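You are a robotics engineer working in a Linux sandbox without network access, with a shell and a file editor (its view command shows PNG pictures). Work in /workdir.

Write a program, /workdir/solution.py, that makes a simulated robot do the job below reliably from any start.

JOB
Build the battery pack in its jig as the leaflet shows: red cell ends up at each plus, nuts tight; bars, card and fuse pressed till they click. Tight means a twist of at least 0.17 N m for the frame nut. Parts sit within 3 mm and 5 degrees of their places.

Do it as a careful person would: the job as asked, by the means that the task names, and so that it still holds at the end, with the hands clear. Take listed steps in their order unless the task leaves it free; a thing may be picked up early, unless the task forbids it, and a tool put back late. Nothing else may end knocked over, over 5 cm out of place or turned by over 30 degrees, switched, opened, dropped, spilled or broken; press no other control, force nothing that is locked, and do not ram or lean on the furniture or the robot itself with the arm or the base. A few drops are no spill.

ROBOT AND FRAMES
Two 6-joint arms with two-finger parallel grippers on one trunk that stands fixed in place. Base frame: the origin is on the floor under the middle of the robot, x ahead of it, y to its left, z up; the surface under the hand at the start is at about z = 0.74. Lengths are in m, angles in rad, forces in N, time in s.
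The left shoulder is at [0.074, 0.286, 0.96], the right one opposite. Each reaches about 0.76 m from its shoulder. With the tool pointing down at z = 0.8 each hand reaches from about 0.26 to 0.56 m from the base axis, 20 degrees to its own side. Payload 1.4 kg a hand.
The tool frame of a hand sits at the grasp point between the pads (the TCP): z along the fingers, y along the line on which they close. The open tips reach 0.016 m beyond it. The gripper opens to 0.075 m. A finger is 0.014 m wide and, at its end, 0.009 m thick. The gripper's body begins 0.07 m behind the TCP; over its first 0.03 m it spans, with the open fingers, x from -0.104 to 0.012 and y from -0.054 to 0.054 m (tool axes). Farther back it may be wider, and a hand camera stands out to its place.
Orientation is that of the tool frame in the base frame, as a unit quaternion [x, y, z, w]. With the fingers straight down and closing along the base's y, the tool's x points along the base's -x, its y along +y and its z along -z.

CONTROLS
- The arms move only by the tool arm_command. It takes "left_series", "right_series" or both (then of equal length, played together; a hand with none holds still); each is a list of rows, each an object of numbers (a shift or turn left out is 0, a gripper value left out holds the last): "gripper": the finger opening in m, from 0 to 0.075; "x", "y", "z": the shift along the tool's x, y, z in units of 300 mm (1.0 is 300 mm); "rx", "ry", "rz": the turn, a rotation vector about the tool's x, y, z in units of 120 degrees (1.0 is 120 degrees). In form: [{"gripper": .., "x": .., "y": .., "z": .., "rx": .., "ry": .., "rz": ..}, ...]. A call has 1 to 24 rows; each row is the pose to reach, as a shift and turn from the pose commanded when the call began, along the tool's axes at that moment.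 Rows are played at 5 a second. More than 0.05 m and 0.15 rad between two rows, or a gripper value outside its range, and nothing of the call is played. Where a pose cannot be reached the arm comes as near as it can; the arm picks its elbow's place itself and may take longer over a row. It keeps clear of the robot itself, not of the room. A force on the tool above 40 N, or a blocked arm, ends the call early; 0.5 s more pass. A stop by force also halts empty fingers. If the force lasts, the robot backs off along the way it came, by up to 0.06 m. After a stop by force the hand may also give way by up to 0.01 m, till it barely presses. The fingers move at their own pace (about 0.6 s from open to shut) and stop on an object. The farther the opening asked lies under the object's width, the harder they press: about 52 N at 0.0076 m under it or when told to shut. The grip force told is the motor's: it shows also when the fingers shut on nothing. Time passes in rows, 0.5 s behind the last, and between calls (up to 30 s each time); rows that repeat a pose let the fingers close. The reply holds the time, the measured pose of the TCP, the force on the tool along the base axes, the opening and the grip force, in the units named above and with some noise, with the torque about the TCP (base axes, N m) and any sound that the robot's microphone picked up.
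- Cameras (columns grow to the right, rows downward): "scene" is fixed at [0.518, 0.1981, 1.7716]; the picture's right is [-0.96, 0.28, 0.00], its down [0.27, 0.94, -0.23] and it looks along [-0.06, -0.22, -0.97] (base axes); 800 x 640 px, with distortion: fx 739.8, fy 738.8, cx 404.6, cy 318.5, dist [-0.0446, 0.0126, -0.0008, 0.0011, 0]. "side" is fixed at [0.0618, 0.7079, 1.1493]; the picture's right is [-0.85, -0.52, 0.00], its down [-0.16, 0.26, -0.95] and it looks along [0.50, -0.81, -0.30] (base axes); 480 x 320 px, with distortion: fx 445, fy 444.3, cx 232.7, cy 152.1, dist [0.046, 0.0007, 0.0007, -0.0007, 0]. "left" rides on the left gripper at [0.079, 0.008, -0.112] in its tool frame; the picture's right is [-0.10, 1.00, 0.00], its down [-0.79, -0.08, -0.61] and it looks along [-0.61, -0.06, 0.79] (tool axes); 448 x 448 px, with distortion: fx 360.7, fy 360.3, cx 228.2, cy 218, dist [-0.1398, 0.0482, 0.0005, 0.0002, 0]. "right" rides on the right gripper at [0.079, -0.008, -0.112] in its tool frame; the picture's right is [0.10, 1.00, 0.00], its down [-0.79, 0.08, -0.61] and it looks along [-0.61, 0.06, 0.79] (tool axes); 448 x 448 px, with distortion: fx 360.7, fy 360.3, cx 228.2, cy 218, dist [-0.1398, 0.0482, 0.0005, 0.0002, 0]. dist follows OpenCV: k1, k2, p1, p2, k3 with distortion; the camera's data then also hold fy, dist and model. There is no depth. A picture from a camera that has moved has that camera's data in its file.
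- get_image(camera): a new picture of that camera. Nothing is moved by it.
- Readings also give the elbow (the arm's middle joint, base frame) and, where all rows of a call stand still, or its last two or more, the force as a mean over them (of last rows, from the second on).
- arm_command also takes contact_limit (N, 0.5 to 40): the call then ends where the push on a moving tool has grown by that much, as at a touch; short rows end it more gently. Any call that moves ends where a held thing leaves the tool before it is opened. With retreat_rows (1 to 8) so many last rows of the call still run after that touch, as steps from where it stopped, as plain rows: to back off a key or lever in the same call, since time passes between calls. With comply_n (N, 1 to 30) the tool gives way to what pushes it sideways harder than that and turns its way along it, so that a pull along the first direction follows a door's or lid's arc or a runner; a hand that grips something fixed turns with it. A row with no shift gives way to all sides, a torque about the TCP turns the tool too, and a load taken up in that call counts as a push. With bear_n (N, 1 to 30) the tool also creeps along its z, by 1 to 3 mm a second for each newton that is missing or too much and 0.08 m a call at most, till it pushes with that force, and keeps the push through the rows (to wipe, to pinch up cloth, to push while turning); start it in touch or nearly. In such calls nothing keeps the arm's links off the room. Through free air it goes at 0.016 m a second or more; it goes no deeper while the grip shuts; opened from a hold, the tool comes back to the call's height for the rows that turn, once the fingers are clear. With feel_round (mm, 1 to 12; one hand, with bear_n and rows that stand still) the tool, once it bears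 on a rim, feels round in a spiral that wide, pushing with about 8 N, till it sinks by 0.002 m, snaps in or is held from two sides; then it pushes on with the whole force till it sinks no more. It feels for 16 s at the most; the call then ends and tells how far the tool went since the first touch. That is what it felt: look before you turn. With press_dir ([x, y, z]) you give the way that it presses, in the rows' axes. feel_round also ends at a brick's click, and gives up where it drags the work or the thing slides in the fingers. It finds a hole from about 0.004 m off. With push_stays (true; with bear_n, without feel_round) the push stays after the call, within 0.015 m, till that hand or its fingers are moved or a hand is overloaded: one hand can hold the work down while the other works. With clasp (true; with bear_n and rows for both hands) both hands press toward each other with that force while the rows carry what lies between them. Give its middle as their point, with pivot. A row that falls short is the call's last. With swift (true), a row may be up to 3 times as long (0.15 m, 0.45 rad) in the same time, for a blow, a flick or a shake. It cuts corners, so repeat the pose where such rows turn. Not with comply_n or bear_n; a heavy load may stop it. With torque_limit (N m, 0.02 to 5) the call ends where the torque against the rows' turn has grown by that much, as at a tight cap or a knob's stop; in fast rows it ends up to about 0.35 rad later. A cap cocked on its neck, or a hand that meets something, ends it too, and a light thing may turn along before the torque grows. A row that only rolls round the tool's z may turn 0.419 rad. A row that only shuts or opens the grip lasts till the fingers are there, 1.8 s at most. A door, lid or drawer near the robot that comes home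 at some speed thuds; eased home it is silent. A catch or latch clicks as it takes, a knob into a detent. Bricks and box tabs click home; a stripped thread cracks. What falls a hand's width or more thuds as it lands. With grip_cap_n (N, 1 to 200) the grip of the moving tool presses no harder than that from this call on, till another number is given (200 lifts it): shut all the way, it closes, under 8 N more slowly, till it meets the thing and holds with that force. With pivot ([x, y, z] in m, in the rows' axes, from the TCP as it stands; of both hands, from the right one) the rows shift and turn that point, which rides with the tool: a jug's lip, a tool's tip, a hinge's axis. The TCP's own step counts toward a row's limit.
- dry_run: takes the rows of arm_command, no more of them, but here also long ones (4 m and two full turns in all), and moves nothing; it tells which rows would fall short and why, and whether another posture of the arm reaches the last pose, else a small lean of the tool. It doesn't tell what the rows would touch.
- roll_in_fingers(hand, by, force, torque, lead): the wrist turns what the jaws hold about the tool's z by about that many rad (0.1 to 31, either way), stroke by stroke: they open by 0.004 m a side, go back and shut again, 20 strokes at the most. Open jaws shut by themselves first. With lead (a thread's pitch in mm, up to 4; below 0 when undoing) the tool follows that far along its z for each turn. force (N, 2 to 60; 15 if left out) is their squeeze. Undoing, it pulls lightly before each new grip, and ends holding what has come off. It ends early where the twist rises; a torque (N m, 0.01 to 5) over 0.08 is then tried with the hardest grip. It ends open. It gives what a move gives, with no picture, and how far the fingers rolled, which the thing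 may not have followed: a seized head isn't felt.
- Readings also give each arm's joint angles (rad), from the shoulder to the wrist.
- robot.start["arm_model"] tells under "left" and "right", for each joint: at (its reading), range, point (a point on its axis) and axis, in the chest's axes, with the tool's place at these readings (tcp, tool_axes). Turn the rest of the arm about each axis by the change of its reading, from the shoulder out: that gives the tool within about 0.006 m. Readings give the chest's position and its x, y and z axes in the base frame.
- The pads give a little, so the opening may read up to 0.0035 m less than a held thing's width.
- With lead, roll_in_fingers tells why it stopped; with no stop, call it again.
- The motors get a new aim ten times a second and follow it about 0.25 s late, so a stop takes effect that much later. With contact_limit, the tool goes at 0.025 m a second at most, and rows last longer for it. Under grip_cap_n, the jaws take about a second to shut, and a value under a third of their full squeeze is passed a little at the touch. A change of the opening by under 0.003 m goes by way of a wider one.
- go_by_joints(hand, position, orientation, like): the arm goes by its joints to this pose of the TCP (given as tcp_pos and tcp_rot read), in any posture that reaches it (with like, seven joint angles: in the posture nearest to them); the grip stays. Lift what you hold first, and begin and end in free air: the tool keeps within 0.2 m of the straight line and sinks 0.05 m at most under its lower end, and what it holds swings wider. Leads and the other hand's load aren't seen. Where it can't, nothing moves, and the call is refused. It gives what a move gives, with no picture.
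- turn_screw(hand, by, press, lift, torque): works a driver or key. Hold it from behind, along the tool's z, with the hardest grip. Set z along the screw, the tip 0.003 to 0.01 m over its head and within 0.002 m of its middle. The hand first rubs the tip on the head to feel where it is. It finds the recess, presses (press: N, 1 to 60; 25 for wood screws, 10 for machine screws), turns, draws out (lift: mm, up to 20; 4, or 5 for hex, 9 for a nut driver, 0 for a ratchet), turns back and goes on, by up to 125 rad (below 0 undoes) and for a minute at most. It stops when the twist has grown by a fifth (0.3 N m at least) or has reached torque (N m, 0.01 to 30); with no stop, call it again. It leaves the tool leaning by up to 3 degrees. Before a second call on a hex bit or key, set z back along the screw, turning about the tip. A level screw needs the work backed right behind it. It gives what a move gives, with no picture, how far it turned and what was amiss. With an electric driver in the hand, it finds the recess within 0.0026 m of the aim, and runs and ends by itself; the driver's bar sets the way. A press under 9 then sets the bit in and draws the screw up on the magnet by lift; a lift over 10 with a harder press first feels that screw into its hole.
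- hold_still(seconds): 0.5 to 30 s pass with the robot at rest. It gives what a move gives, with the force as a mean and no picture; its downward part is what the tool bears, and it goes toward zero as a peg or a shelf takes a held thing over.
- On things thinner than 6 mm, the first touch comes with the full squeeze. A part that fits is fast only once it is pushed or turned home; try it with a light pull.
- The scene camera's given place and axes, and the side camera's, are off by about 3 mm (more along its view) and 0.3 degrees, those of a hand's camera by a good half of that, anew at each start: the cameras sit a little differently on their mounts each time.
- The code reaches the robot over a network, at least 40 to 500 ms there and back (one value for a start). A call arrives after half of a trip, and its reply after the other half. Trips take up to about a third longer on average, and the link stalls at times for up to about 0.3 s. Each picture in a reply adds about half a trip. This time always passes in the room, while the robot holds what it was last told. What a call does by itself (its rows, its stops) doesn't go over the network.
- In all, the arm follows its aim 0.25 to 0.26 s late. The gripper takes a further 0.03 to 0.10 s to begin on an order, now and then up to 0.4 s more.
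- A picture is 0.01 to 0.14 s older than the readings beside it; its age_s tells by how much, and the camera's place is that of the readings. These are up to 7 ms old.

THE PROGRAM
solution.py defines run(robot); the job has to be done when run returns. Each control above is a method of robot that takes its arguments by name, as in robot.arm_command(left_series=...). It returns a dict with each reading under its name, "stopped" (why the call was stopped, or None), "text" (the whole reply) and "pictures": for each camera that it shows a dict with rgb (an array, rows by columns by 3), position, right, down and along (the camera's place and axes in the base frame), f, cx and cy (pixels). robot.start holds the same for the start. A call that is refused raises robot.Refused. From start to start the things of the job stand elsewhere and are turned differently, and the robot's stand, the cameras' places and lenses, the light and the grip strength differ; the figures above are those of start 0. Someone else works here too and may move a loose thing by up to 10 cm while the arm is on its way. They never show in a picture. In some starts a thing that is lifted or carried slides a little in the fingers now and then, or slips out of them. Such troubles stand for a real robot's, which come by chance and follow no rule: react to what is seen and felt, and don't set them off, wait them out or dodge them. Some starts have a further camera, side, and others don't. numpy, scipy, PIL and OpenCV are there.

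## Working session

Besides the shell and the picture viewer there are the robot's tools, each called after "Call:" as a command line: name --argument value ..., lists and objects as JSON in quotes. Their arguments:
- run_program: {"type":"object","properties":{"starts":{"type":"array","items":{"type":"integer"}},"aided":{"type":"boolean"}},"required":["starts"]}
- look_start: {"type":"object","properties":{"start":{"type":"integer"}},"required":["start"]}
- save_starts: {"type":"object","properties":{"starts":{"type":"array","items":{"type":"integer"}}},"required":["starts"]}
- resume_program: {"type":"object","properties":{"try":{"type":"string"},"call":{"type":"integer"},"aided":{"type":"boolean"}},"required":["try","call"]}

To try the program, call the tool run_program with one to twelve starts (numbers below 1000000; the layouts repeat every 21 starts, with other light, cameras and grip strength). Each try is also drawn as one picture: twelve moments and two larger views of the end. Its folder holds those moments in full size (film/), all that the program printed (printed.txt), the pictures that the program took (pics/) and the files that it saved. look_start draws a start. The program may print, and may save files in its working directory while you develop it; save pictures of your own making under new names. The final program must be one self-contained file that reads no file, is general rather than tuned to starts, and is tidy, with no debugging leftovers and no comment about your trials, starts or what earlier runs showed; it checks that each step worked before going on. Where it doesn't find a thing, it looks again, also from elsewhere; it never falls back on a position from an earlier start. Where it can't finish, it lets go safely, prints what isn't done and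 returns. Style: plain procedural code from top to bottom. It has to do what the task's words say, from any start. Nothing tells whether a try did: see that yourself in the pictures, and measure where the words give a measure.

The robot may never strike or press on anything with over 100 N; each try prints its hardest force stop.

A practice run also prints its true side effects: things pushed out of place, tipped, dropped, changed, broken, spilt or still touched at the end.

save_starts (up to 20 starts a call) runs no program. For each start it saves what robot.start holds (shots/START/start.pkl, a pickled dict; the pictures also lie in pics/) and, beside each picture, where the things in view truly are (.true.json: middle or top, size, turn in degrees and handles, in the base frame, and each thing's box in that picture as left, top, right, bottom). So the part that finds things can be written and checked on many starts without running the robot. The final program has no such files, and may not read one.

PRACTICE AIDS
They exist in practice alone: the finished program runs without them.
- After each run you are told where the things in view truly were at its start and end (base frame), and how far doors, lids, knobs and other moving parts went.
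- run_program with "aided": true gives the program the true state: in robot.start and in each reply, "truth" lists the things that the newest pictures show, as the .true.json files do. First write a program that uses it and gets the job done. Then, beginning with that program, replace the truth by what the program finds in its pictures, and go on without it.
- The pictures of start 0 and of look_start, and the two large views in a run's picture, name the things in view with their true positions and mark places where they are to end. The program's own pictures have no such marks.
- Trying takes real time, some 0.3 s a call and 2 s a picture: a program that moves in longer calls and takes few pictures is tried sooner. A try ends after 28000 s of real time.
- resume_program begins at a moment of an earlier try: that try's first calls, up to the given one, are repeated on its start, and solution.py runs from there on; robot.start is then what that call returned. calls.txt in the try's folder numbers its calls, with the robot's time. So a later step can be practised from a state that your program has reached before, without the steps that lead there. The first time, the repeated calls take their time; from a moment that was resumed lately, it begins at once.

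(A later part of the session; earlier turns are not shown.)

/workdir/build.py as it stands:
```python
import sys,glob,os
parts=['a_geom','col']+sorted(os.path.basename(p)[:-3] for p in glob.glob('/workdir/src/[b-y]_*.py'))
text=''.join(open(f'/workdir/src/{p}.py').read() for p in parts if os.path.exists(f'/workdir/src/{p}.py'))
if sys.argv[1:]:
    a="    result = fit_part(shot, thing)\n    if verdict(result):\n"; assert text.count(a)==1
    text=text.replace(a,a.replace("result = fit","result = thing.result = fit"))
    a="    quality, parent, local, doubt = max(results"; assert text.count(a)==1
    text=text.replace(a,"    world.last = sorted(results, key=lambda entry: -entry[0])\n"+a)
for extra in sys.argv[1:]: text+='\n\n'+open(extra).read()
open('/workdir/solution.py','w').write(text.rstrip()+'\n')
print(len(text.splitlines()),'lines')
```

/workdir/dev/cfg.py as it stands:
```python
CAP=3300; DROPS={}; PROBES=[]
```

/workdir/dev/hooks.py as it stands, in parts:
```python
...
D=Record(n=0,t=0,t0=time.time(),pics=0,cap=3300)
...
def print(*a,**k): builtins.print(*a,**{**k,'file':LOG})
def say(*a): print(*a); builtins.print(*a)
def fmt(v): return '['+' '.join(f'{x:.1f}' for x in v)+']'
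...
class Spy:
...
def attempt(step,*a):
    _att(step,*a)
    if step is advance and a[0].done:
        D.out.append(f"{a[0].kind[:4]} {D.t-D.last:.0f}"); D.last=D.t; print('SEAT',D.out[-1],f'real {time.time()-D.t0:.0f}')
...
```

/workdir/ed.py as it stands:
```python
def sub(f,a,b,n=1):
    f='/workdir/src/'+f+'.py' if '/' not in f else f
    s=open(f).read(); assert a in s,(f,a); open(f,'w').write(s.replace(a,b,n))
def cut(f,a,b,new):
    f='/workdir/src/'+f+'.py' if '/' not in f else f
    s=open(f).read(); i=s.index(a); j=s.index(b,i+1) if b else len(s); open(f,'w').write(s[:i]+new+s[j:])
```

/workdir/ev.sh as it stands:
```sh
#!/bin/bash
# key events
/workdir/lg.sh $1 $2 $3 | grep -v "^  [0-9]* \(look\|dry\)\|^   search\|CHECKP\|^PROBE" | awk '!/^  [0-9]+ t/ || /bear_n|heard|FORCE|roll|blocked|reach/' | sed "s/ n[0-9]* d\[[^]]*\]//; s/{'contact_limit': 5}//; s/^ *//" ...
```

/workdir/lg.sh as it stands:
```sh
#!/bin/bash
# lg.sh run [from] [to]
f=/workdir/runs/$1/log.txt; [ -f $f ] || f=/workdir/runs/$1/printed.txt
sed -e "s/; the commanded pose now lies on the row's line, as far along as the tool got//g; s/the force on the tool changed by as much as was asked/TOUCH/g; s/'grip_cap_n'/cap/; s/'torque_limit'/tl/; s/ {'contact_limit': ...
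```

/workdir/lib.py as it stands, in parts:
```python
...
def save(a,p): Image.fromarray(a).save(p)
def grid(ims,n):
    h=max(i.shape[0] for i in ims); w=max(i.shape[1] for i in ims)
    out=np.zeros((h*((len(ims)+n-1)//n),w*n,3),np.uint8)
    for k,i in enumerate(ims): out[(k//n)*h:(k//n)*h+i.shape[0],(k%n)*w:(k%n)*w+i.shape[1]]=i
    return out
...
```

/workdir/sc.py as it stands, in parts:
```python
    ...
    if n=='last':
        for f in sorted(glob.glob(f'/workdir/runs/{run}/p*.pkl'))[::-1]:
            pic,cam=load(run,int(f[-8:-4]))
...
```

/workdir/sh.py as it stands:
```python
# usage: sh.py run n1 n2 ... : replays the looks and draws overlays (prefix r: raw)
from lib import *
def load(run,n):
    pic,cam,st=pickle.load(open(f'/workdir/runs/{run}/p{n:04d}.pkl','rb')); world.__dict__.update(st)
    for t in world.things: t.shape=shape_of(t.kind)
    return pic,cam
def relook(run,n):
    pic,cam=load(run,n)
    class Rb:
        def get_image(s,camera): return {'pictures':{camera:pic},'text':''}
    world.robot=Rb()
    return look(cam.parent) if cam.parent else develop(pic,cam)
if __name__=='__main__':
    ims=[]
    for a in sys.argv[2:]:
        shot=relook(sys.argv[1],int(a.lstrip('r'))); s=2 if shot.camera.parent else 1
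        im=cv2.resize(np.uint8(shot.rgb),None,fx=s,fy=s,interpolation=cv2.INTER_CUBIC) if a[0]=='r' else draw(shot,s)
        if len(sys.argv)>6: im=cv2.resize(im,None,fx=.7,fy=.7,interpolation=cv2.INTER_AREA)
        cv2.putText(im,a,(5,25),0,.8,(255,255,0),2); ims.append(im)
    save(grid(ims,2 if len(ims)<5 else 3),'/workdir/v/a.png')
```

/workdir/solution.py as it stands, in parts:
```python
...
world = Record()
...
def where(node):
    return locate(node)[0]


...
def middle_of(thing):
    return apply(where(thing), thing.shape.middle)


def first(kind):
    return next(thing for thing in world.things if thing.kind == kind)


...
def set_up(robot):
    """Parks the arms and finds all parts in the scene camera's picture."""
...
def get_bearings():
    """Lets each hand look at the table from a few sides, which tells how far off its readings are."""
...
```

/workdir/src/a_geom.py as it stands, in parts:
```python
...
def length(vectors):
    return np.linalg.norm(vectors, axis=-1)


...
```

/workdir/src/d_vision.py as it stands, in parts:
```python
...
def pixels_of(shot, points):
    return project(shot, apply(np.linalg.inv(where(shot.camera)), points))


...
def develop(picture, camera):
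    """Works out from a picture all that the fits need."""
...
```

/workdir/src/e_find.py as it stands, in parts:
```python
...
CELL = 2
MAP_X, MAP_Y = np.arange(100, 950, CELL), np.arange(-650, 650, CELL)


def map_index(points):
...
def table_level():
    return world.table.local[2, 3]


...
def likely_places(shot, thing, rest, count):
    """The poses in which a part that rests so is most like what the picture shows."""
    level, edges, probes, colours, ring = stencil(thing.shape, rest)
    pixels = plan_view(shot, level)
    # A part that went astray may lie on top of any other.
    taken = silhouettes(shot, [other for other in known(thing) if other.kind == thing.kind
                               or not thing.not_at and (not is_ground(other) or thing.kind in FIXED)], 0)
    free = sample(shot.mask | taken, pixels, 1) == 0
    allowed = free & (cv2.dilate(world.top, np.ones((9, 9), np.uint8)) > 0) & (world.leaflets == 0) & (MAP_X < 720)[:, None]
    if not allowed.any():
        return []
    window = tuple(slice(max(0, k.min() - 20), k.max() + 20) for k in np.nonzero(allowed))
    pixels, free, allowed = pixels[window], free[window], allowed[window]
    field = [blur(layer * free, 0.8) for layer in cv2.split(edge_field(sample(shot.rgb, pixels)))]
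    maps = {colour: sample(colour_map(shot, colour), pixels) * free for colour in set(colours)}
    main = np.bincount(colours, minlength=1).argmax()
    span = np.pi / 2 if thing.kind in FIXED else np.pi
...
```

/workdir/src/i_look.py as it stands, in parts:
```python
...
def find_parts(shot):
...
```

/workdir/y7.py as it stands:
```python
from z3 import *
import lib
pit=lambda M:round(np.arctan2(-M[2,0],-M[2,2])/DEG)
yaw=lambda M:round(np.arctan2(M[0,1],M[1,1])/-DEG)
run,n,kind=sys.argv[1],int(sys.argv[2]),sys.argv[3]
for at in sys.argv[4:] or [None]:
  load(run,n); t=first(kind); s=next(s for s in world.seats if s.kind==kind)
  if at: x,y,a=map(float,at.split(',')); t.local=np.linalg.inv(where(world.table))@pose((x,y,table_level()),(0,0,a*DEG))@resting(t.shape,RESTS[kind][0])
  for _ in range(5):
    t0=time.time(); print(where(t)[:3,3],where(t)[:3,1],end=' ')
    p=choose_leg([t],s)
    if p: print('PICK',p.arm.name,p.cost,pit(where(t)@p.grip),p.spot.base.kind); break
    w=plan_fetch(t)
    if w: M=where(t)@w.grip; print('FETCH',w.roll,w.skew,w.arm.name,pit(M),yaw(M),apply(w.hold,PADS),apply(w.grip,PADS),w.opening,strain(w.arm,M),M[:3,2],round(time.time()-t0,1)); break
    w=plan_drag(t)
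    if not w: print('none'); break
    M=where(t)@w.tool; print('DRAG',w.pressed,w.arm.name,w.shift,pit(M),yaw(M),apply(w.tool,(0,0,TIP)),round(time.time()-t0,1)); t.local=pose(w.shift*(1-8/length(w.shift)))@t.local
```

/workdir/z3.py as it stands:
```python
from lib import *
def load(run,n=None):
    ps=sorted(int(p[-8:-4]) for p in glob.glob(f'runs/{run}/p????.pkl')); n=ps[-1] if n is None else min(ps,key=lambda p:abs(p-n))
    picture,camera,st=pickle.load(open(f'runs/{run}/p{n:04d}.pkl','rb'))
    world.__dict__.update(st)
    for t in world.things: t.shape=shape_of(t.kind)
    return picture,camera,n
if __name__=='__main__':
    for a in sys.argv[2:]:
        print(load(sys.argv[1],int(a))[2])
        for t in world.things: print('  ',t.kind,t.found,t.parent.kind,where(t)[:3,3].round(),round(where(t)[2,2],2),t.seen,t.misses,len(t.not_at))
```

```bash
cd /workdir && cp src/*.py src_035/ && cp solution.py solution_035_dev.py; nproc; free -g | head -2; W=200 ./lg.sh 034_start318 | awk '/SEAT card/{f=1} f' | head -90; cat dev/short.py | head -40
```

```text
2
               total        used        free      shared  buff/cache   available
Mem:               3           0           1           0           2           3
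SEAT card 61 real 2216
FETCH fuse 0 0.3
  749 t1414 r n20 d[380.8 -194.2 -14.4] got[379.6 -193.4 -11.6] F[2.7 0.3 0.6] gap65.6  
  750 t1415 r n3 d[0.0 0 0] got[-0.1 0.3 -2.6] F[2.4 0.1 -0.3] gap52.6  
  751 look r hand [0.2 0.5 0.1 0.1 0 0] 
  752 t1418 r n4 d[1.4 -3.6 -20.7] got[1.4 -4.3 -17.8] F[-0.7 -0.2 1.5] gap52.6  
  753 look r hand [0.3 0.3 0.2 0 0.1 0] 
  754 t1420 r n4 d[0.0 0.2 -22.5] got[-0.9 0.2 -22.9] F[-0.1 -0.7 2.0] gap52.6  
  755 t1421 r n2 d[0.9 -0.1 0.5] got[3.0 0.6 0.8] F[-4.6 0.1 0.2] gap52.6  
  756 t1422 r n2 d[-2.1 -0.7 -0.3] got[-0.7 -1.7 -0.6] F[-2.5 0.3 0.8] gap52.6  
  757 t1424 r n2 d[-1.4 1.0 0.3] got[-1.2 1.4 0.4] F[-7.5 0 1.7] gap52.6  
  758 t1425 r n3 d[0 0 0] got[-0.1 0.1 0.1] F[-5.0 0.7 0.8] gap30.7  
  759 t1427 r n3 d[0.0 0 0] got[0.0 0.2 0.3] F[3.1 -0.2 0.3] gap52.8  
LOSE fuse [697.2 -328.6 742.2]
TROUBLE the fingers missed the fuse
CLEAR HANDS
  760 t1429 r n4 d[-0.1 0.2 39.8] got[-2.2 0.5 35.7] F[-0.1 -0.1 -0.9] gap52.8  
  762 t1435 r n20 d[-504.0 -202.6 188.6] got[-502.7 -205.4 191.3] F[2.0 -2.0 1.6] gap52.8  
   search fuse 1.25 None [((0.93), '[401.3 -202.6 846.1]', (-0.7)), ((0.83), '[396.9 -202.2 827.6]', (0.0))]
   search fuse 1 None [((0.93), '[401.3 -202.6 846.1]', (-0.7)), ((0.83), '[396.9 -202.2 827.6]', (0.0))]
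  764 t1444 r n11 d[241.7 247.6 -97.6] got[240.9 251.6 -97.0] F[-2.8 -0.2 -0.1] gap52.8  
  765 t1446 r n3 d[0 0 0] got[-0.2 0.5 -1.8] F[1.3 0.3 0.8] gap74.4  
  766 look r hand [-0.3 -0.3 -0.1 0 0 0.1] 
   search fuse 1.05 None [((0.93), '[597.1 -127.8 742.2]', (0.0)), ((0.8), '[725.1 -319.8 746.2]', (0.0))]
  767 t1450 r n5 d[3.0 -145.7 1.8] got[1.7 -146.3 4.0] F[0.6 -0.1 1.4] gap74.4  
  768 look r hand [-0.1 -0.6 0.1 0.2 0 0.1] 
   search fuse 1.05 None [((0.85), '[727.1 -321.8 746.2]', (0.0)), ((0.68), '[727.1 -321.8 742.2]', (0.0))]
  769 t1456 r n9 d[-3.9 283.0 -2.5] got[-3.6 282.8 -2.4] F[-3.0 -2.2 0] gap74.4  
  770 look r hand [0.0 0.7 -0.6 -0.1 -0.2 -0.1] 
   search fuse 1.05 None []
  771 t1461 r n6 d[-95.4 -141.5 -1.0] got[-97.9 -141.3 -0.2] F[2.5 -0.4 -0.2] gap74.4  
  772 look r hand [-1.7 0 -0.2 -0.1 -0.3 0] holder 0.87/0.82[-0.4 0.2 0.2 0 0 -0.1] card 0.62/0.51[-1.0 0.7 0 0 0 0]
   search fuse 1.05 None []
  773 t1465 r n5 d[3.5 -141.1 -0.4] got[4.1 -141.3 -2.9] F[-2.7 1.3 -0.7] gap74.4  
  774 look r hand [-1.0 -0.2 -1.0 0.2 -0.3 0.1] 
   search fuse 1.05 None [((0.78), '[375.1 -519.8 742.1]', (0.0)), ((0.65), '[390.9 -562.2 742.1]', (0.0))]
  775 t1471 r n9 d[-5.6 281.1 2.3] got[-4.8 279.0 3.4] F[-4.0 -1.5 -1.1] gap74.4  
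  776 look r hand [-1.8 0.7 -1.1 -0.2 -0.2 0] card 0.72/0.59[-0.1 -0.4 0.1 0 0.1 -0.2]
   search fuse 1.05 None [((0.85), '[348.0 -12.7 772.2]', (0.0)), ((0.61), '[350.5 -208.2 764.3]', (0.0))]
  777 t1477 r n13 d[-141.7 -381.9 92.9] got[-142.5 -381.8 90.7] F[1.9 -2.2 1.2] gap74.4  
  778 t1482 l n19 d[250.8 -528.7 -91.9] got[251.0 -526.7 -90.5] F[-5.2 3.9 -0.7] gap21.4  
  779 t1484 l n3 d[0.0 0 0] got[-1.7 0.9 -2.6] F[3.4 -3.5 0.1] gap74.6  
  780 look l hand [-0.2 -0.8 2.0 0 0.1 0.2] 
   search fuse 1.05 None [((0.93), '[552.0 -154.8 762.9]', (0.0))]
  781 t1491 l n19 d[-251.6 524.9 95.2] got[-251.4 521.5 94.0] F[1.2 3.1 1.1] gap74.6  
  782 t1494 r n9 d[47.9 242.7 -92.3] got[46.4 242.4 -90.5] F[1.5 -1.0 1.0] gap74.4  
  783 look r hand [-1.6 0.2 -1.3 -0.1 -0.5 0.2] 
   search fuse 1.05 None [((0.65), '[329.4 -206.8 771.8]', (0.0)), ((0.64), '[329.0 -208.7 771.8]', (0.0))]
  784 t1499 r n9 d[-45.3 -243.1 92.5] got[-45.6 -242.7 90.0] F[0.4 -0.3 -1.0] gap74.4  
  785 t1504 l n18 d[153.5 -525.7 -92.5] got[150.8 -526.9 -87.0] F[-1.7 0.8 0.9] gap74.6  
  786 look l hand [0 -0.4 0.5 -0.1 0.1 0.4] 
   search fuse 1.05 None [((0.92), '[372.5 15.9 759.6]', (0.0)), ((0.82), '[359.5 15.9 759.6]', (0.0))]
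  787 t1511 l n18 d[-149.6 530.6 88.2] got[-150.6 530.4 86.1] F[1.1 1.8 1.5] gap74.6  
  788 t1514 r n9 d[49.4 101.0 -92.8] got[47.5 102.6 -89.9] F[-1.5 0.5 1.3] gap74.4  
  789 look r hand [-1.4 -0.7 -0.7 0 -0.3 0] 
   search fuse 1.05 None [((0.78), '[341.1 -562.2 741.5]', (0.0)), ((0.65), '[341.1 -562.2 745.5]', (0.0))]
  790 t1519 r n9 d[-4.9 280.2 -0.6] got[-6.5 277.1 -5.3] F[-3.4 -1.1 -0.6] gap74.4  
  791 look r hand [-1.1 0.8 -1.3 -0.1 -0.4 -0.1] 
   search fuse 1.05 None [((0.89), '[345.0 -152.1 752.7]', (0.0)), ((0.78), '[345.0 -134.6 756.7]', (0.0))]
  792 t1525 r n13 d[-41.0 -379.8 97.5] got[-40.2 -376.6 96.8] F[0.0 0.1 -1.2] gap74.4  
  793 t1528 l n14 d[253.6 -385.2 -90.8] got[249.2 -385.9 -91.2] F[-3.5 0 -0.8] gap74.6  
  794 look l hand [0.5 -1.0 0 0 0.1 0.2] 
   search fuse 1.05 None []
  795 t1533 l n8 d[-192.9 -144.9 1.5] got[-189.6 -144.7 -0.5] F[-0.9 0.4 0.5] gap74.6  
  796 look l hand [-0.3 -1.4 -1.6 0.3 -0.2 0.2] 
   search fuse 1.05 None [((1.01), '[387.2 15.9 759.7]', (0.0)), ((0.94), '[355.5 15.9 759.7]', (0.0))]
  797 t1538 l n6 d[94.2 144.1 -1.6] got[91.0 143.9 -3.3] F[0.6 0.9 -0.3] gap74.6  
  798 look l hand [-0.6 0.5 -0.8 0 -0.1 0] 
   search fuse 1.05 None [((0.85), '[343.4 61.6 843.9]', (0.0)), ((0.78), '[349.7 -5.8 775.9]', (0.0))]
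  799 t1543 l n4 d[-95.4 -3.0 1.5] got[-92.2 -3.1 0.6] F[3.4 -0.7 0.5] gap74.6  
  800 look l hand [-0.8 -0.4 -0.5 0.1 -0.1 -0.1] 
   search fuse 1.05 None []
  801 t1549 l n13 d[-54.8 390.5 96.7] got[-57.1 390.1 95.0] F[0.2 1.0 -1.1] gap74.6  
TROUBLE no fuse is to be seen
CLEAR HANDS
   search fuse 1.25 None [((0.89), '[401.4 -202.6 845.9]', (-0.7)), ((0.83), '[397.0 -202.2 827.4]', (0.0))]
   search fuse 1 None [((0.89), '[401.4 -202.6 845.9]', (-0.7)), ((0.83), '[397.0 -202.2 827.4]', (0.0))]
  805 t1559 r n11 d[242.3 240.0 -95.0] got[237.9 238.6 -93.6] F[-2.7 0.3 -0.3] gap74.4  
  806 look r hand [-0.1 0 -0.2 0 0 0.2] 
   search fuse 1.05 None [((0.89), '[597.1 -127.8 741.6]', (0.0)), ((0.54), '[682.9 -326.2 745.6]', (0.0))]
  807 t1564 r n5 d[6.7 -139.9 -0.9] got[8.6 -140.0 -4.1] F[2.4 -0.7 0.9] gap74.4  
  808 look r hand [0.1 0 -0.1 0.1 -0.1 0.1] 
   search fuse 1.05 None [((0.91), '[727.1 -321.8 745.6]', (0.0)), ((0.71), '[727.1 -321.8 741.6]', (0.0))]
  809 t1570 r n9 d[-6.9 281.7 2.9] got[-5.8 280.5 6.2] F[-3.0 -1.0 -0.4] gap74.4  
  810 look r hand [0.3 0.5 -0.3 -0.1 0 -0.1] 
   search fuse 1.05 None [((0.67), '[597.1 -137.8 745.6]', (0.0))]
  811 t1574 r n6 d[-96.4 -140.2 -3.8] got[-97.1 -139.5 -4.2] F[0.8 0.7 0.3] gap74.4  
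  812 look r hand [-1.3 -0.6 -0.2 -0.1 -0.2 0.2] 
   search fuse 1.05 None [((0.61), '[344.3 -178.9 775.9]', (0.0))]
  813 t1579 r n5 d[2.3 -140.9 0.8] got[0.6 -141.8 -0.5] F[-1.3 1.1 0.4] gap74.4  
_hm=height_map
D.ghosts=False
def height_map(things):
    extra=[]
    if D.ghosts and any(t is world.seats[0].part for t in things) and len(things)>5:
        for s in world.seats[9:15]:
            extra.append(Record(kind='x',shape=shape_of(s.kind),parent=world.seats[0].part,local=s.local,slot=slice(STATES-6,STATES)))
    return _hm(list(things)+extra)
def probe():
    front=world.leaflets.argmax(0); cols=np.flatnonzero(world.leaflets.any(0)&(np.abs(MAP_Y)<230))
    y=float(np.clip(-200,MAP_Y[cols[0]]+60,MAP_Y[cols[-1]]-60)); xf=MAP_X[front[int((y-MAP_Y[0])/CELL)]]; arm=world.arms[1]
    say('leaflet front',xf,y,MAP_Y[cols[[0,-1]]])
    for h,p in ((110,55),(160,65),(210,70),(260,75)):
        yaw=np.arctan2(y+286,xf-74); T=pointing_down((xf-50,y,table_level()+h),yaw,p*DEG)@pose((0,0,-TIP))
        travel(arm,T,0); T2=pose((h/1.9+70,0,0))@T
        for _ in range(3):
            r=go(arm,T2,5,contact_limit=4); say('PROBE',h,fmt(apply(where(arm),(0,0,TIP))-(xf,y,table_level())),fmt(arm.force),r['stopped'])
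            if length(arm.force)>6 or not r['stopped']: break
        go(arm,T)
_sink=sink_in
def sink_in(arm,spot):
    if D.drop:
        D.drop-=1; j=route(arm,hand_over(arm,spot,60)); n=np.random.default_rng(D.n).integers(3,len(j)*6//10); sweep(arm,j[:n+9])
        t=arm.held; print('DROP',t.kind,fmt(where(t)[:3,3])); set_fingers(arm,t.width+8); set_fingers(arm,0); check_hold(arm)
    _sink(arm,spot)
_install=install
def install(arm,seat,spot):
    if seat.kind in ('frame','nut') or seat.kind.endswith('bar'):
        if D.drop: sink_in(arm,spot)
        t=arm.held; look(arm); put_down(arm,spare_spot(arm)); seat.done=True; return
    _install(arm,seat,spot)
def fill(*a,**k): return _fill(*a,**k)
def _fill(mask, pixels, value=1): cv2.fillConvexPoly(mask, cv2.convexHull(np.int32(np.round(np.clip(pixels, -9999, 9999)))), value)
def run(robot):
    robot=Spy(robot); k=int(os.getcwd().split('start')[-1]); D.cap=CAP; D.drop=0
    try:
        set_up(robot); get_bearings()
        if k in PROBES: probe()
        for i in [0]+DROPS.get(k,[15,16]):
            seat=world.seats[i]; D.drop=int(k in DROPS and i>0); D.ghosts=i>14 and k not in DROPS
```

```bash
cd /workdir && ls runs/034_start318 | tr '\n' ' '; ls runs/032_start297 | wc -l; W=170 ./ev.sh 032_start297 | awk '/SEAT card/{f=1} f' | head -40; ls shots 2>/dev/null | tr '\n' ' '
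```

```text
calls.txt film.png log.txt p0003.pkl p0005.pkl p0007.pkl p0009.pkl p0012.pkl p0014.pkl p0016.pkl p0023.pkl p0025.pkl p0032.pkl p0035.pkl p0054.pkl p0056.pkl p0060.pkl p0071.pkl p0074.pkl p0079.pkl p0081.pkl p0089.pkl p0092.pkl p0099.pkl p0102.pkl p0106.pkl p0108.pkl p0116.pkl p0118.pkl p0123.pkl printed.txt solution.py 33
SEAT card 41 real 2490
PICK w28 to node lean 0.00 fuse right at[735.8 -293.6 745.4] cost 25.0 legs 2 pitch 45/45 pad[7.6 0 26.0]
PUT fuse [393.3 147.7 745.4]
lower fuse [0.6 0.1 9.9] -> [1.3 2.9 0.8][0.4 -0.6 0.1]
PICK w28 to holder lean 0.00 fuse left at[394.8 149.1 745.5] cost 9.7 legs 1 pitch 50/-40 pad[7.6 0 26.0]
AIM [-1.2 0] 11.2
lower fuse [-1.1 -0.1 14.0] -> [0.1 -1.1 5.6][-0.8 -1.4 0.3]
in? True fuse out 6.2 [-0.4 -0.9 6.0][-0.7 -1.4 0.1]
881 t1663 l got[-2.2 -1.7 -9.0] F[-0.6 2.0 7.8] gap27.4 {'bear_n': 20, 'feel_round': 3}  left hand out of reach, approached as far as the arm can: row 10
bear_down fuse [-0.4 -0.9 6.0] -> [0.5 -1.6 -0.4][-0.4 -4.4 0.8]
SEAT fuse 104 real 2638
The battery pack is built.
hold 148, plus 70, plus 39, plus 80, plus 35, minu 35, minu 38, minu 36, minu 36, fram 52, nut 309, nut 529, blue 35, yell 39, red  42, card 41, fuse 104 | NOT DONE: [] r
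0 1 10 11 12 13 14 15 16 17 18 19 2 3 4 5 6 7 8 9 
```

```bash
cd /workdir && cat > dev/far.py <<'EOF'
_install=install
def install(arm,seat,spot):
    if seat.kind=='fuse': raise SystemError('in hand at the holder')
    _install(arm,seat,spot)
_put=put_down
def put_down(arm,spot):
    _put(arm,spot)
    if first('fuse').found and where(first('fuse'))[0,3]<600 and arm.held is None and world.seats[0].done: raise SystemError('fetched')
def run(robot):
    robot=Spy(robot); D.cap=CAP
    try:
        set_up(robot); f=first('fuse'); say('fuse',f.found,fmt(middle_of(f)),f'real {time.time()-D.t0:.0f}')
        get_bearings()
        for i,n in ((0,3),(16,6)):
            seat=world.seats[i]
            for _ in range(n):
                if not seat.done: attempt(advance,seat)
    except SystemError as e: D.out.append(str(e))
    except Exception: traceback.print_exc(file=__import__('sys').stdout)
    say(', '.join(D.out),f'real {time.time()-D.t0:.0f}')
EOF
echo 'CAP=520; DROPS={}; PROBES=[]' > dev/cfg.py && python build.py dev/hooks.py dev/cfg.py dev/far.py && python -m py_compile solution.py
```

```text
2457 lines
```

Call:
run_program --starts '[381,318,3,24,45,66]' --aided true

```text
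start 381: the program ran to its end; ended at 281 s after 158 calls; force stops 0; side effects: none; picture: runs/036_start381/film.png
truly, at the start (base frame, m): 
truly, at the end (base frame, m): 
fuse False [0.0 0.0 752.9] real 23
hold 121 real 308

start 318: the program ran to its end; ended at 372 s after 180 calls; force stops 0; side effects: none; picture: runs/036_start318/film.png
truly, at the start (base frame, m): 
truly, at the end (base frame, m): 
fuse True [712.9 -324.0 739.1] real 34
hold 180 real 424

start 3: the program ran to its end; ended at 245 s after 129 calls; force stops 0; side effects: none; picture: runs/036_start3/film.png
truly, at the start (base frame, m): 
truly, at the end (base frame, m): 
fuse False [0.0 0.0 757.2] real 34
hold 158 real 286

start 24: the program ran to its end; ended at 391 s after 204 calls; force stops 0; side effects: none; picture: runs/036_start24/film.png
truly, at the start (base frame, m): 
truly, at the end (base frame, m): 
fuse False [0.0 0.0 753.5] real 35
hold 155 real 433

start 45: the program ran to its end; ended at 331 s after 174 calls; force stops 0; side effects: none; picture: runs/036_start45/film.png
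truly, at the start (base frame, m): 
truly, at the end (base frame, m): 
fuse False [0.0 0.0 753.0] real 23
hold 152 real 372

start 66: the program ran to its end; ended at 471 s after 237 calls; force stops 0; side effects: none; picture: runs/036_start66/film.png
truly, at the start (base frame, m): 
truly, at the end (base frame, m): 
fuse False [0.0 0.0 752.6] real 34
hold 176, real-time cap real 521
```

```bash
cd /workdir; W=190 ./lg.sh 036_start318 | awk '/SEAT hold/{f=1} f' | grep -v "^  [0-9]* t.*gap7[45]" | head -50; for s in 381 3 24 45 66; do echo == $s; W=150 ./lg.sh 036_start$s | awk '/SEAT hold/{f=1} f' | grep -v "^  [0-9]* " | grep -v "None \[\]\|CLEAR" | head -12; done
```

```text
SEAT hold 180 real 207
LOSE fuse [697.8 -327.9 741.6]
TROUBLE the fuse cannot be reached
CLEAR HANDS
  91 t186 l n4 d[0.1 0.7 39.9] got[-0.9 3.7 40.5] F[-0.1 -0.2 -1.2] gap62.6  
  93 t192 l n23 d[-162.4 617.0 146.9] got[-162.2 615.7 147.0] F[1.3 2.4 0.7] gap62.6  
   search fuse 1.25 None [((0.77), '[379.8 16.7 759.5]', (0.0)), ((0.76), '[399.6 16.7 759.5]', (0.0))]
   search fuse 1 None [((0.77), '[379.8 16.7 759.5]', (0.0)), ((0.76), '[399.6 16.7 759.5]', (0.0))]
  96 look r hand [1.3 0.9 0.2 -0.2 0.3 0.1] card 0.57/0.66[0.4 0.6 0 0.2 -0.5 0]
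   search fuse 1.05 None [((0.53), '[682.9 -328.2 745.6]', (0.0))]
  98 look r hand [1.5 0.3 0.7 0 0.3 0.1] card 0.56/0.67[0.7 -0.3 0 -0.3 -0.8 0]
   search fuse 1.05 None [((0.87), '[727.1 -321.8 745.6]', (0.0)), ((0.71), '[727.1 -321.8 741.6]', (0.0))]
  100 look r hand [0.0 -0.3 0.4 0.1 0.1 -0.1] 
   search fuse 1.05 None []
  102 look r hand [-1.3 0.2 -0.3 0 -0.2 0] plus cell 0.78/0.87[0.0 0.6 0 0 0 0] blue bar 0.59/0.92[0.4 -0.3 0 0 0 -0.2]
   search fuse 1.05 None [((0.7), '[342.9 -155.1 770.6]', (0.0)), ((0.58), '[342.9 -178.4 774.6]', (0.0))]
  104 look r hand [-0.4 0.3 0.2 0 -0.1 -0.3] blue bar 0.74/0.84[-0.2 0.4 0 0 0 0.7]
   search fuse 1.05 None [((0.78), '[375.1 -517.8 741.7]', (0.0)), ((0.7), '[326.0 -569.3 741.7]', (0.0))]
  106 look r hand [-1.0 0.4 0.4 0.2 -0.2 0] holder 0.96/0.80[-0.2 -0.3 0.1 -0.1 0 0.1]
   search fuse 1.05 None [((0.89), '[348.0 -14.2 771.2]', (0.0))]
  108 t224 l n19 d[255.8 -526.8 -90.5] got[256.9 -526.1 -90.4] F[-4.3 2.8 -1.7] gap62.6  
  110 look l hand [0.6 0.7 -0.6 -0.1 0.2 0.2] 
   search fuse 1.05 None []
  113 look r hand [-0.9 0 -0.9 0.1 -0.2 -0.1] 
   search fuse 1.05 None [((0.65), '[391.3 -207.2 760.0]', (0.0)), ((0.51), '[325.8 -204.7 764.0]', (0.0))]
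  116 look l hand [-1.0 -0.5 -0.1 0 -0.2 -0.1] 
   search fuse 1.05 None [((0.94), '[361.4 15.7 759.8]', (0.0)), ((0.85), '[389.3 15.7 759.8]', (0.0))]
  119 look r hand [-0.4 0.1 0 0.1 -0.1 0] 
   search fuse 1.05 None [((0.74), '[341.1 -560.2 741.9]', (0.0)), ((0.69), '[341.6 -233.7 760.0]', (0.0))]
  121 look r hand [-0.6 0.5 -0.3 0.1 -0.1 0.1] 
   search fuse 1.05 None [((0.62), '[342.3 -187.2 775.2]', (0.0))]
  124 look l hand [0.4 0.6 0.3 -0.1 0.1 -0.1] 
   search fuse 1.05 None []
  126 look l hand [-1.7 -2.2 -0.6 0.4 -0.4 0.2] 
   search fuse 1.05 None [((0.98), '[385.4 15.9 759.7]', (0.0)), ((0.91), '[385.4 15.9 763.7]', (0.0))]
  128 look l hand [0.4 0 0 -0.1 -0.1 -0.2] 
   search fuse 1.05 None [((0.9), '[346.5 -7.4 771.6]', (0.0)), ((0.74), '[345.8 20.8 771.6]', (0.0))]
  130 look l hand [-0.9 -1.1 -0.2 0 -0.1 0.2] 
   search fuse 1.05 None [((0.68), '[345.2 -22.5 757.1]', (0.0))]
TROUBLE no fuse is to be seen
CLEAR HANDS
   search fuse 1.25 None [((0.8), '[379.8 16.7 759.9]', (0.0)), ((0.72), '[399.6 16.7 759.9]', (0.0))]
   search fuse 1 None [((0.8), '[379.8 16.7 759.9]', (0.0)), ((0.72), '[399.6 16.7 759.9]', (0.0))]
  136 look r hand [0.3 -0.4 -0.2 0 0.1 0.1] 
   search fuse 1.05 None []
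  138 look r hand [0.6 0.1 -0.1 0.1 0.1 0] 
   search fuse 1.05 None [((0.84), '[725.1 -323.8 745.9]', (0.0)), ((0.57), '[546.9 -434.2 758.8]', (0.0))]
  140 look r hand [0.2 0.6 -0.1 -0.1 0.1 0] 
   search fuse 1.05 None []
  142 look r hand [0.2 -0.3 0.2 0.1 0 0.1] 
== 381
SEAT hold 121 real 133
PICK w28 to holder lean 0.00 fuse right at[345.2 -203.5 762.8] cost 10.4 pitch -25/65 pad[3.0 0 22.0]
LOSE fuse [345.1 -203.5 762.8]
TROUBLE the fuse is not where it was
PICK w28 to holder lean 0.17 fuse right at[344.6 -203.8 763.0] cost 11.7 pitch -15/75 pad[0.0 0 22.0]
TROUBLE the fuse is not where it was
PICK w28 to holder lean 0.00 fuse right at[353.8 -187.0 762.9] cost 15.4 pitch -30/60 pad[-5.2 0 26.0]
TROUBLE the fuse is not where it was
PICK w28 to holder lean 0.00 fuse right at[369.8 -188.9 762.8] cost 14.1 pitch -25/65 pad[-3.0 0 26.0]
TROUBLE the fingers missed the fuse
FETCH fuse 0 0.3
LOSE fuse [395.4 -211.1 762.7]
== 3
SEAT hold 158 real 179
TROUBLE no fuse is to be seen
TROUBLE no fuse is to be seen
TROUBLE no fuse is to be seen
TROUBLE no fuse is to be seen
TROUBLE no fuse is to be seen
TROUBLE no fuse is to be seen
hold 158 real 286
== 24
SEAT hold 155 real 180
PICK w28 to holder lean 0.00 fuse right at[391.4 -182.0 760.3] cost 7.3 pitch -25/65 pad[0.0 0 22.0]
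TROUBLE the right hand is held up
PICK w28 to holder lean 0.00 fuse right at[397.0 -174.8 760.2] cost 14.3 pitch -25/65 pad[3.0 0 26.0]
TROUBLE the fingers missed the fuse
PICK w28 to holder lean -0.17 fuse right at[391.0 -182.2 760.2] cost 12.9 pitch -15/75 pad[0.0 0 26.0]
TROUBLE the right hand is held up
PICK w28 to holder lean -0.17 fuse right at[395.8 -174.0 760.5] cost 19.9 pitch -15/75 pad[3.0 0 26.0]
TROUBLE the fingers missed the fuse
PICK w28 to holder lean 0.00 fuse right at[391.0 -182.7 760.6] cost 22.7 pitch -30/60 pad[3.0 0 22.0]
TROUBLE the fingers missed the fuse
TROUBLE no fuse is to be seen
== 45
SEAT hold 152 real 162
LOSE fuse [703.5 -338.2 742.8]
TROUBLE the fuse cannot be reached
TROUBLE no fuse is to be seen
TROUBLE no fuse is to be seen
TROUBLE no fuse is to be seen
TROUBLE no fuse is to be seen
TROUBLE no fuse is to be seen
hold 152 real 372
== 66
SEAT hold 176 real 201
FETCH fuse 0 0.3
LOSE fuse [394.5 -214.7 760.4]
TROUBLE the fingers missed the fuse
TROUBLE no fuse is to be seen
PICK w28 to node lean 0.00 fuse right at[393.9 -214.7 760.3] cost 29.4 pitch 0/0 pad[-5.2 0 26.0]
LOSE fuse [393.9 -214.8 760.4]
TROUBLE the fuse is not where it was
TROUBLE no fuse is to be seen
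hold 176, real-time cap real 521
```

```bash
cd /workdir && cat > t10.py <<'EOF'
from sh import *
ims=[]
for s in (381,318,3,24,45,66):
    run=f'036_start{s}'
    pic,cam,n=load(run,23)
    for f in sorted(glob.glob(f'/workdir/runs/{run}/p*.pkl'))[1:]:
        pic,cam,n=load(run,int(f[-8:-4]))
        if cam.parent is None: break
    shot=develop(pic,cam); size=150; k=3
    p=pixels_of(shot,np.array([[700,-310,745.]]))[0]; p=np.clip(p,size/2,np.array(shot.rgb.shape[1::-1])-size/2); x,y=np.int32((p-size/2)*k)
    raw=cv2.resize(np.uint8(shot.rgb),None,fx=k,fy=k,interpolation=cv2.INTER_CUBIC)
    for q in pixels_of(shot,np.array([[720,yy,table_level()+5] for yy in range(-420,-200,20)])): cv2.circle(raw,tuple(np.int32((q+.5)*k)),1,(255,0,255),-1)
    im=raw[y:y+size*k,x:x+size*k].copy(); cv2.putText(im,f'{s} {n}',(5,25),0,.8,(255,255,0),2); ims.append(im)
    print(s,[MAP_X[world.leaflets[:,int((yy+650)/2)].argmax()] for yy in (-400,-360,-330,-300,-260,-200)], MAP_X[np.flatnonzero(world.top.any(1))[[0,-1]]])
save(grid(ims,3),'/workdir/v/a.png')
EOF
OMP_NUM_THREADS=1 python t10.py
```

```text
Traceback (most recent call last):
  File "/workdir/t10.py", line 5, in <module>
    pic,cam,n=load(run,23)
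    ^^^^^^^^^
ValueError: not enough values to unpack (expected 3, got 2)
```

View /workdir/v/a.png

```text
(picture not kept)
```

```bash
cd /workdir && cat > t10.py <<'EOF'
from sh import *
ims=[]
for s in (381,318,3,24,45,66):
    run=f'036_start{s}'
    for f in sorted(glob.glob(f'/workdir/runs/{run}/p*.pkl'))[1:]:
        pic,cam=load(run,int(f[-8:-4]))[:2]; n=int(f[-8:-4])
        if cam.parent is None: break
    shot=develop(pic,cam); size=150; k=3
    p=pixels_of(shot,np.array([[700,-310,745.]]))[0]; p=np.clip(p,size/2,np.array(shot.rgb.shape[1::-1])-size/2); x,y=np.int32((p-size/2)*k)
    raw=cv2.resize(np.uint8(shot.rgb),None,fx=k,fy=k,interpolation=cv2.INTER_CUBIC)
    for q in pixels_of(shot,np.array([[720,yy,table_level()+5] for yy in range(-420,-200,20)])): cv2.circle(raw,tuple(np.int32((q+.5)*k)),1,(255,0,255),-1)
    im=raw[y:y+size*k,x:x+size*k].copy(); cv2.putText(im,f'{s} {n}',(5,25),0,.8,(255,255,0),2); ims.append(im)
    print(s,n,[int(MAP_X[world.leaflets[:,int((yy+650)/2)].argmax()]) for yy in (-400,-360,-330,-300,-260,-200)], MAP_X[np.flatnonzero(world.top.any(1))[[0,-1]]])
save(grid(ims,3),'/workdir/v/a.png')
EOF
OMP_NUM_THREADS=1 python t10.py; cat sh.py | head -20
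```

```text
381 17 [100, 908, 866, 866, 866, 640] [276 848]
318 17 [882, 840, 840, 842, 744, 614] [272 842]
3 17 [100, 100, 100, 100, 850, 850] [276 848]
24 17 [100, 100, 100, 100, 100, 624] [274 846]
45 17 [100, 100, 798, 700, 664, 620] [268 842]
66 17 [100, 100, 904, 862, 862, 636] [280 848]
# usage: sh.py run n1 n2 ... : replays the looks and draws overlays (prefix r: raw)
from lib import *
def load(run,n):
    pic,cam,st=pickle.load(open(f'/workdir/runs/{run}/p{n:04d}.pkl','rb')); world.__dict__.update(st)
    for t in world.things: t.shape=shape_of(t.kind)
    return pic,cam
def relook(run,n):
    pic,cam=load(run,n)
    class Rb:
        def get_image(s,camera): return {'pictures':{camera:pic},'text':''}
    world.robot=Rb()
    return look(cam.parent) if cam.parent else develop(pic,cam)
if __name__=='__main__':
    ims=[]
    for a in sys.argv[2:]:
        shot=relook(sys.argv[1],int(a.lstrip('r'))); s=2 if shot.camera.parent else 1
        im=cv2.resize(np.uint8(shot.rgb),None,fx=s,fy=s,interpolation=cv2.INTER_CUBIC) if a[0]=='r' else draw(shot,s)
        if len(sys.argv)>6: im=cv2.resize(im,None,fx=.7,fy=.7,interpolation=cv2.INTER_AREA)
        cv2.putText(im,a,(5,25),0,.8,(255,255,0),2); ims.append(im)
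    save(grid(ims,2 if len(ims)<5 else 3),'/workdir/v/a.png')
```

View /workdir/v/a.png

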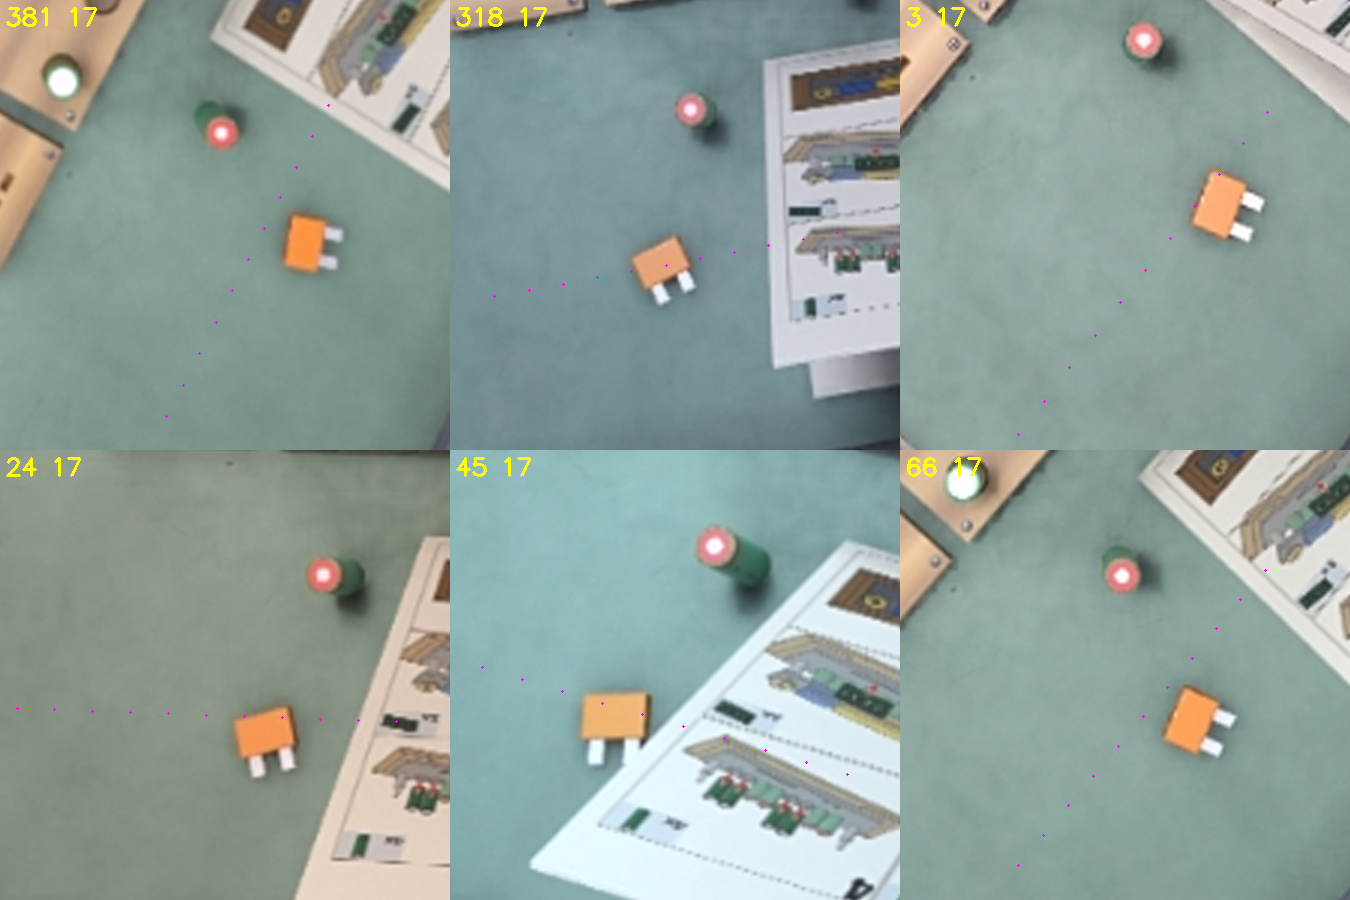

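```bash
cd /workdir && python - <<'EOF'
from ed import *
sub('e_find','(world.leaflets == 0) & (MAP_X < 720)[:, None]','(world.leaflets == 0) & IN_REACH')
sub('e_find','''np.arange(-650, 650, CELL)
''','''np.arange(-650, 650, CELL)
IN_REACH = np.hypot(MAP_X[:, None] - 74, np.abs(MAP_Y) - 286) < 715
''')
EOF
cat > t11.py <<'EOF'
from sh import *
for run in sys.argv[1:]:
    fs=sorted(int(f[-8:-4]) for f in glob.glob(f'/workdir/runs/{run}/p*.pkl'))
    if len(fs)<2: print(run,'no pictures'); continue
    load(run,fs[1]); old=[(t.kind,t.found,middle_of(t)) for t in world.things]
    pic,cam=load(run,fs[0]); t0=time.time(); find_parts(develop(pic,cam)); out=[]
    for t in world.things:
        if not t.found: out.append(t.kind+' MISSING'+(' (was found)' if sum(f for k,f,_ in old if k==t.kind)>sum(o.found for o in world.things if o.kind==t.kind) else ''))
        elif min([length((middle_of(t)-m)[:2]) for k,f,m in old if k==t.kind and f]+[99])>4: out.append(f'{t.kind} new {middle_of(t).round()} {where(t)[:2,2].round(1)}')
    print(run,'L%d'%(int(run.split('start')[1])%21),out,'far',max(round(middle_of(t)[0]) for t in world.things),round(time.time()-t0),flush=True)
EOF
export OMP_NUM_THREADS=1; (timeout 100 python t11.py 036_start{381,318,3} 032_start{294,295,296,298,299,300,301,302,303,304,305} > v/r1.txt 2>&1 &  timeout 100 python t11.py 036_start{24,45,66} 033_start{306,307,308,309,310,311,312,313,314} > v/r2.txt 2>&1; wait); cat v/r1.txt v/r2.txt
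```

```text
036_start381 L3 ['fuse new [ 750. -294.  742.] [-0.9 -0.3]'] far 750 11
036_start318 L3 ['fuse new [ 724. -321.  739.] [-1.  -0.3]'] far 724 11
036_start3 L3 ['fuse new [ 734. -270.  746.] [-1.  -0.3]'] far 734 10
032_start294 L0 [] far 668 10
032_start295 L1 [] far 616 11
032_start296 L2 [] far 630 11
032_start298 L4 [] far 630 13
032_start299 L5 [] far 677 10
032_start300 L6 [] far 606 9
036_start24 L3 ['fuse new [ 732. -286.  743.] [-1.  -0.2]'] far 732 11
036_start45 L3 ['fuse new [ 730. -330.  742.] [-1.  -0.3]'] far 730 12
036_start66 L3 ['fuse new [ 745. -303.  742.] [-1.  -0.3]'] far 745 10
033_start306 L12 [] far 655 9
033_start307 L13 [] far 618 10
033_start308 L14 [] far 564 10
033_start309 L15 [] far 622 12
033_start310 L16 [] far 598 11
033_start311 L17 [] far 599 10
```

```bash
cd /workdir && export OMP_NUM_THREADS=1; (timeout 75 python t11.py 032_start{301,302,303,304,305} 033_start{312,313,314} > v/r1.txt 2>&1 & n=$(grep -B30 "SEAT hold" runs/036_start381/log.txt | grep " look " | tail -1 | awk '{print $1}'); timeout 75 python -u y7.py 036_start381 $n fuse 750,-294,198 724,-321,197 734,-270,197 730,-330,197 745,-303,197 762,-300,197 > v/r2.txt 2>&1; wait); cat v/r1.txt v/r2.txt
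```

```text
032_start301 L7 [] far 716 12
032_start302 L8 [] far 572 11
032_start303 L9 [] far 612 11
032_start304 L10 [] far 614 11
032_start305 L11 [] far 620 11
033_start312 L18 [] far 658 10
[ 764.55 -289.27  744.75] [ 0.31 -0.95  0.  ] none
[ 738.63 -316.53  744.75] [ 0.29 -0.96  0.  ] FETCH 0 0.3 right 45 34 [-7.6  0.  26. ] [-7.6  0.  26. ] 47.0 2.20361422723445 [ 0.58  0.4  -0.71] 1.1
[ 748.63 -265.53  744.75] [ 0.29 -0.96  0.  ] none
[ 744.63 -325.53  744.75] [ 0.29 -0.96  0.  ] DRAG True right [-103.28  -31.58    0.  ] 50 30 [-9.71 -1.01 16.52] 1.9
[ 649.   -354.76  744.75] [ 0.29 -0.96  0.  ] PICK right 26.316969 25 node
[ 759.63 -298.53  744.75] [ 0.29 -0.96  0.  ] none
[ 776.63 -295.53  744.75] [ 0.29 -0.96  0.  ] none
```

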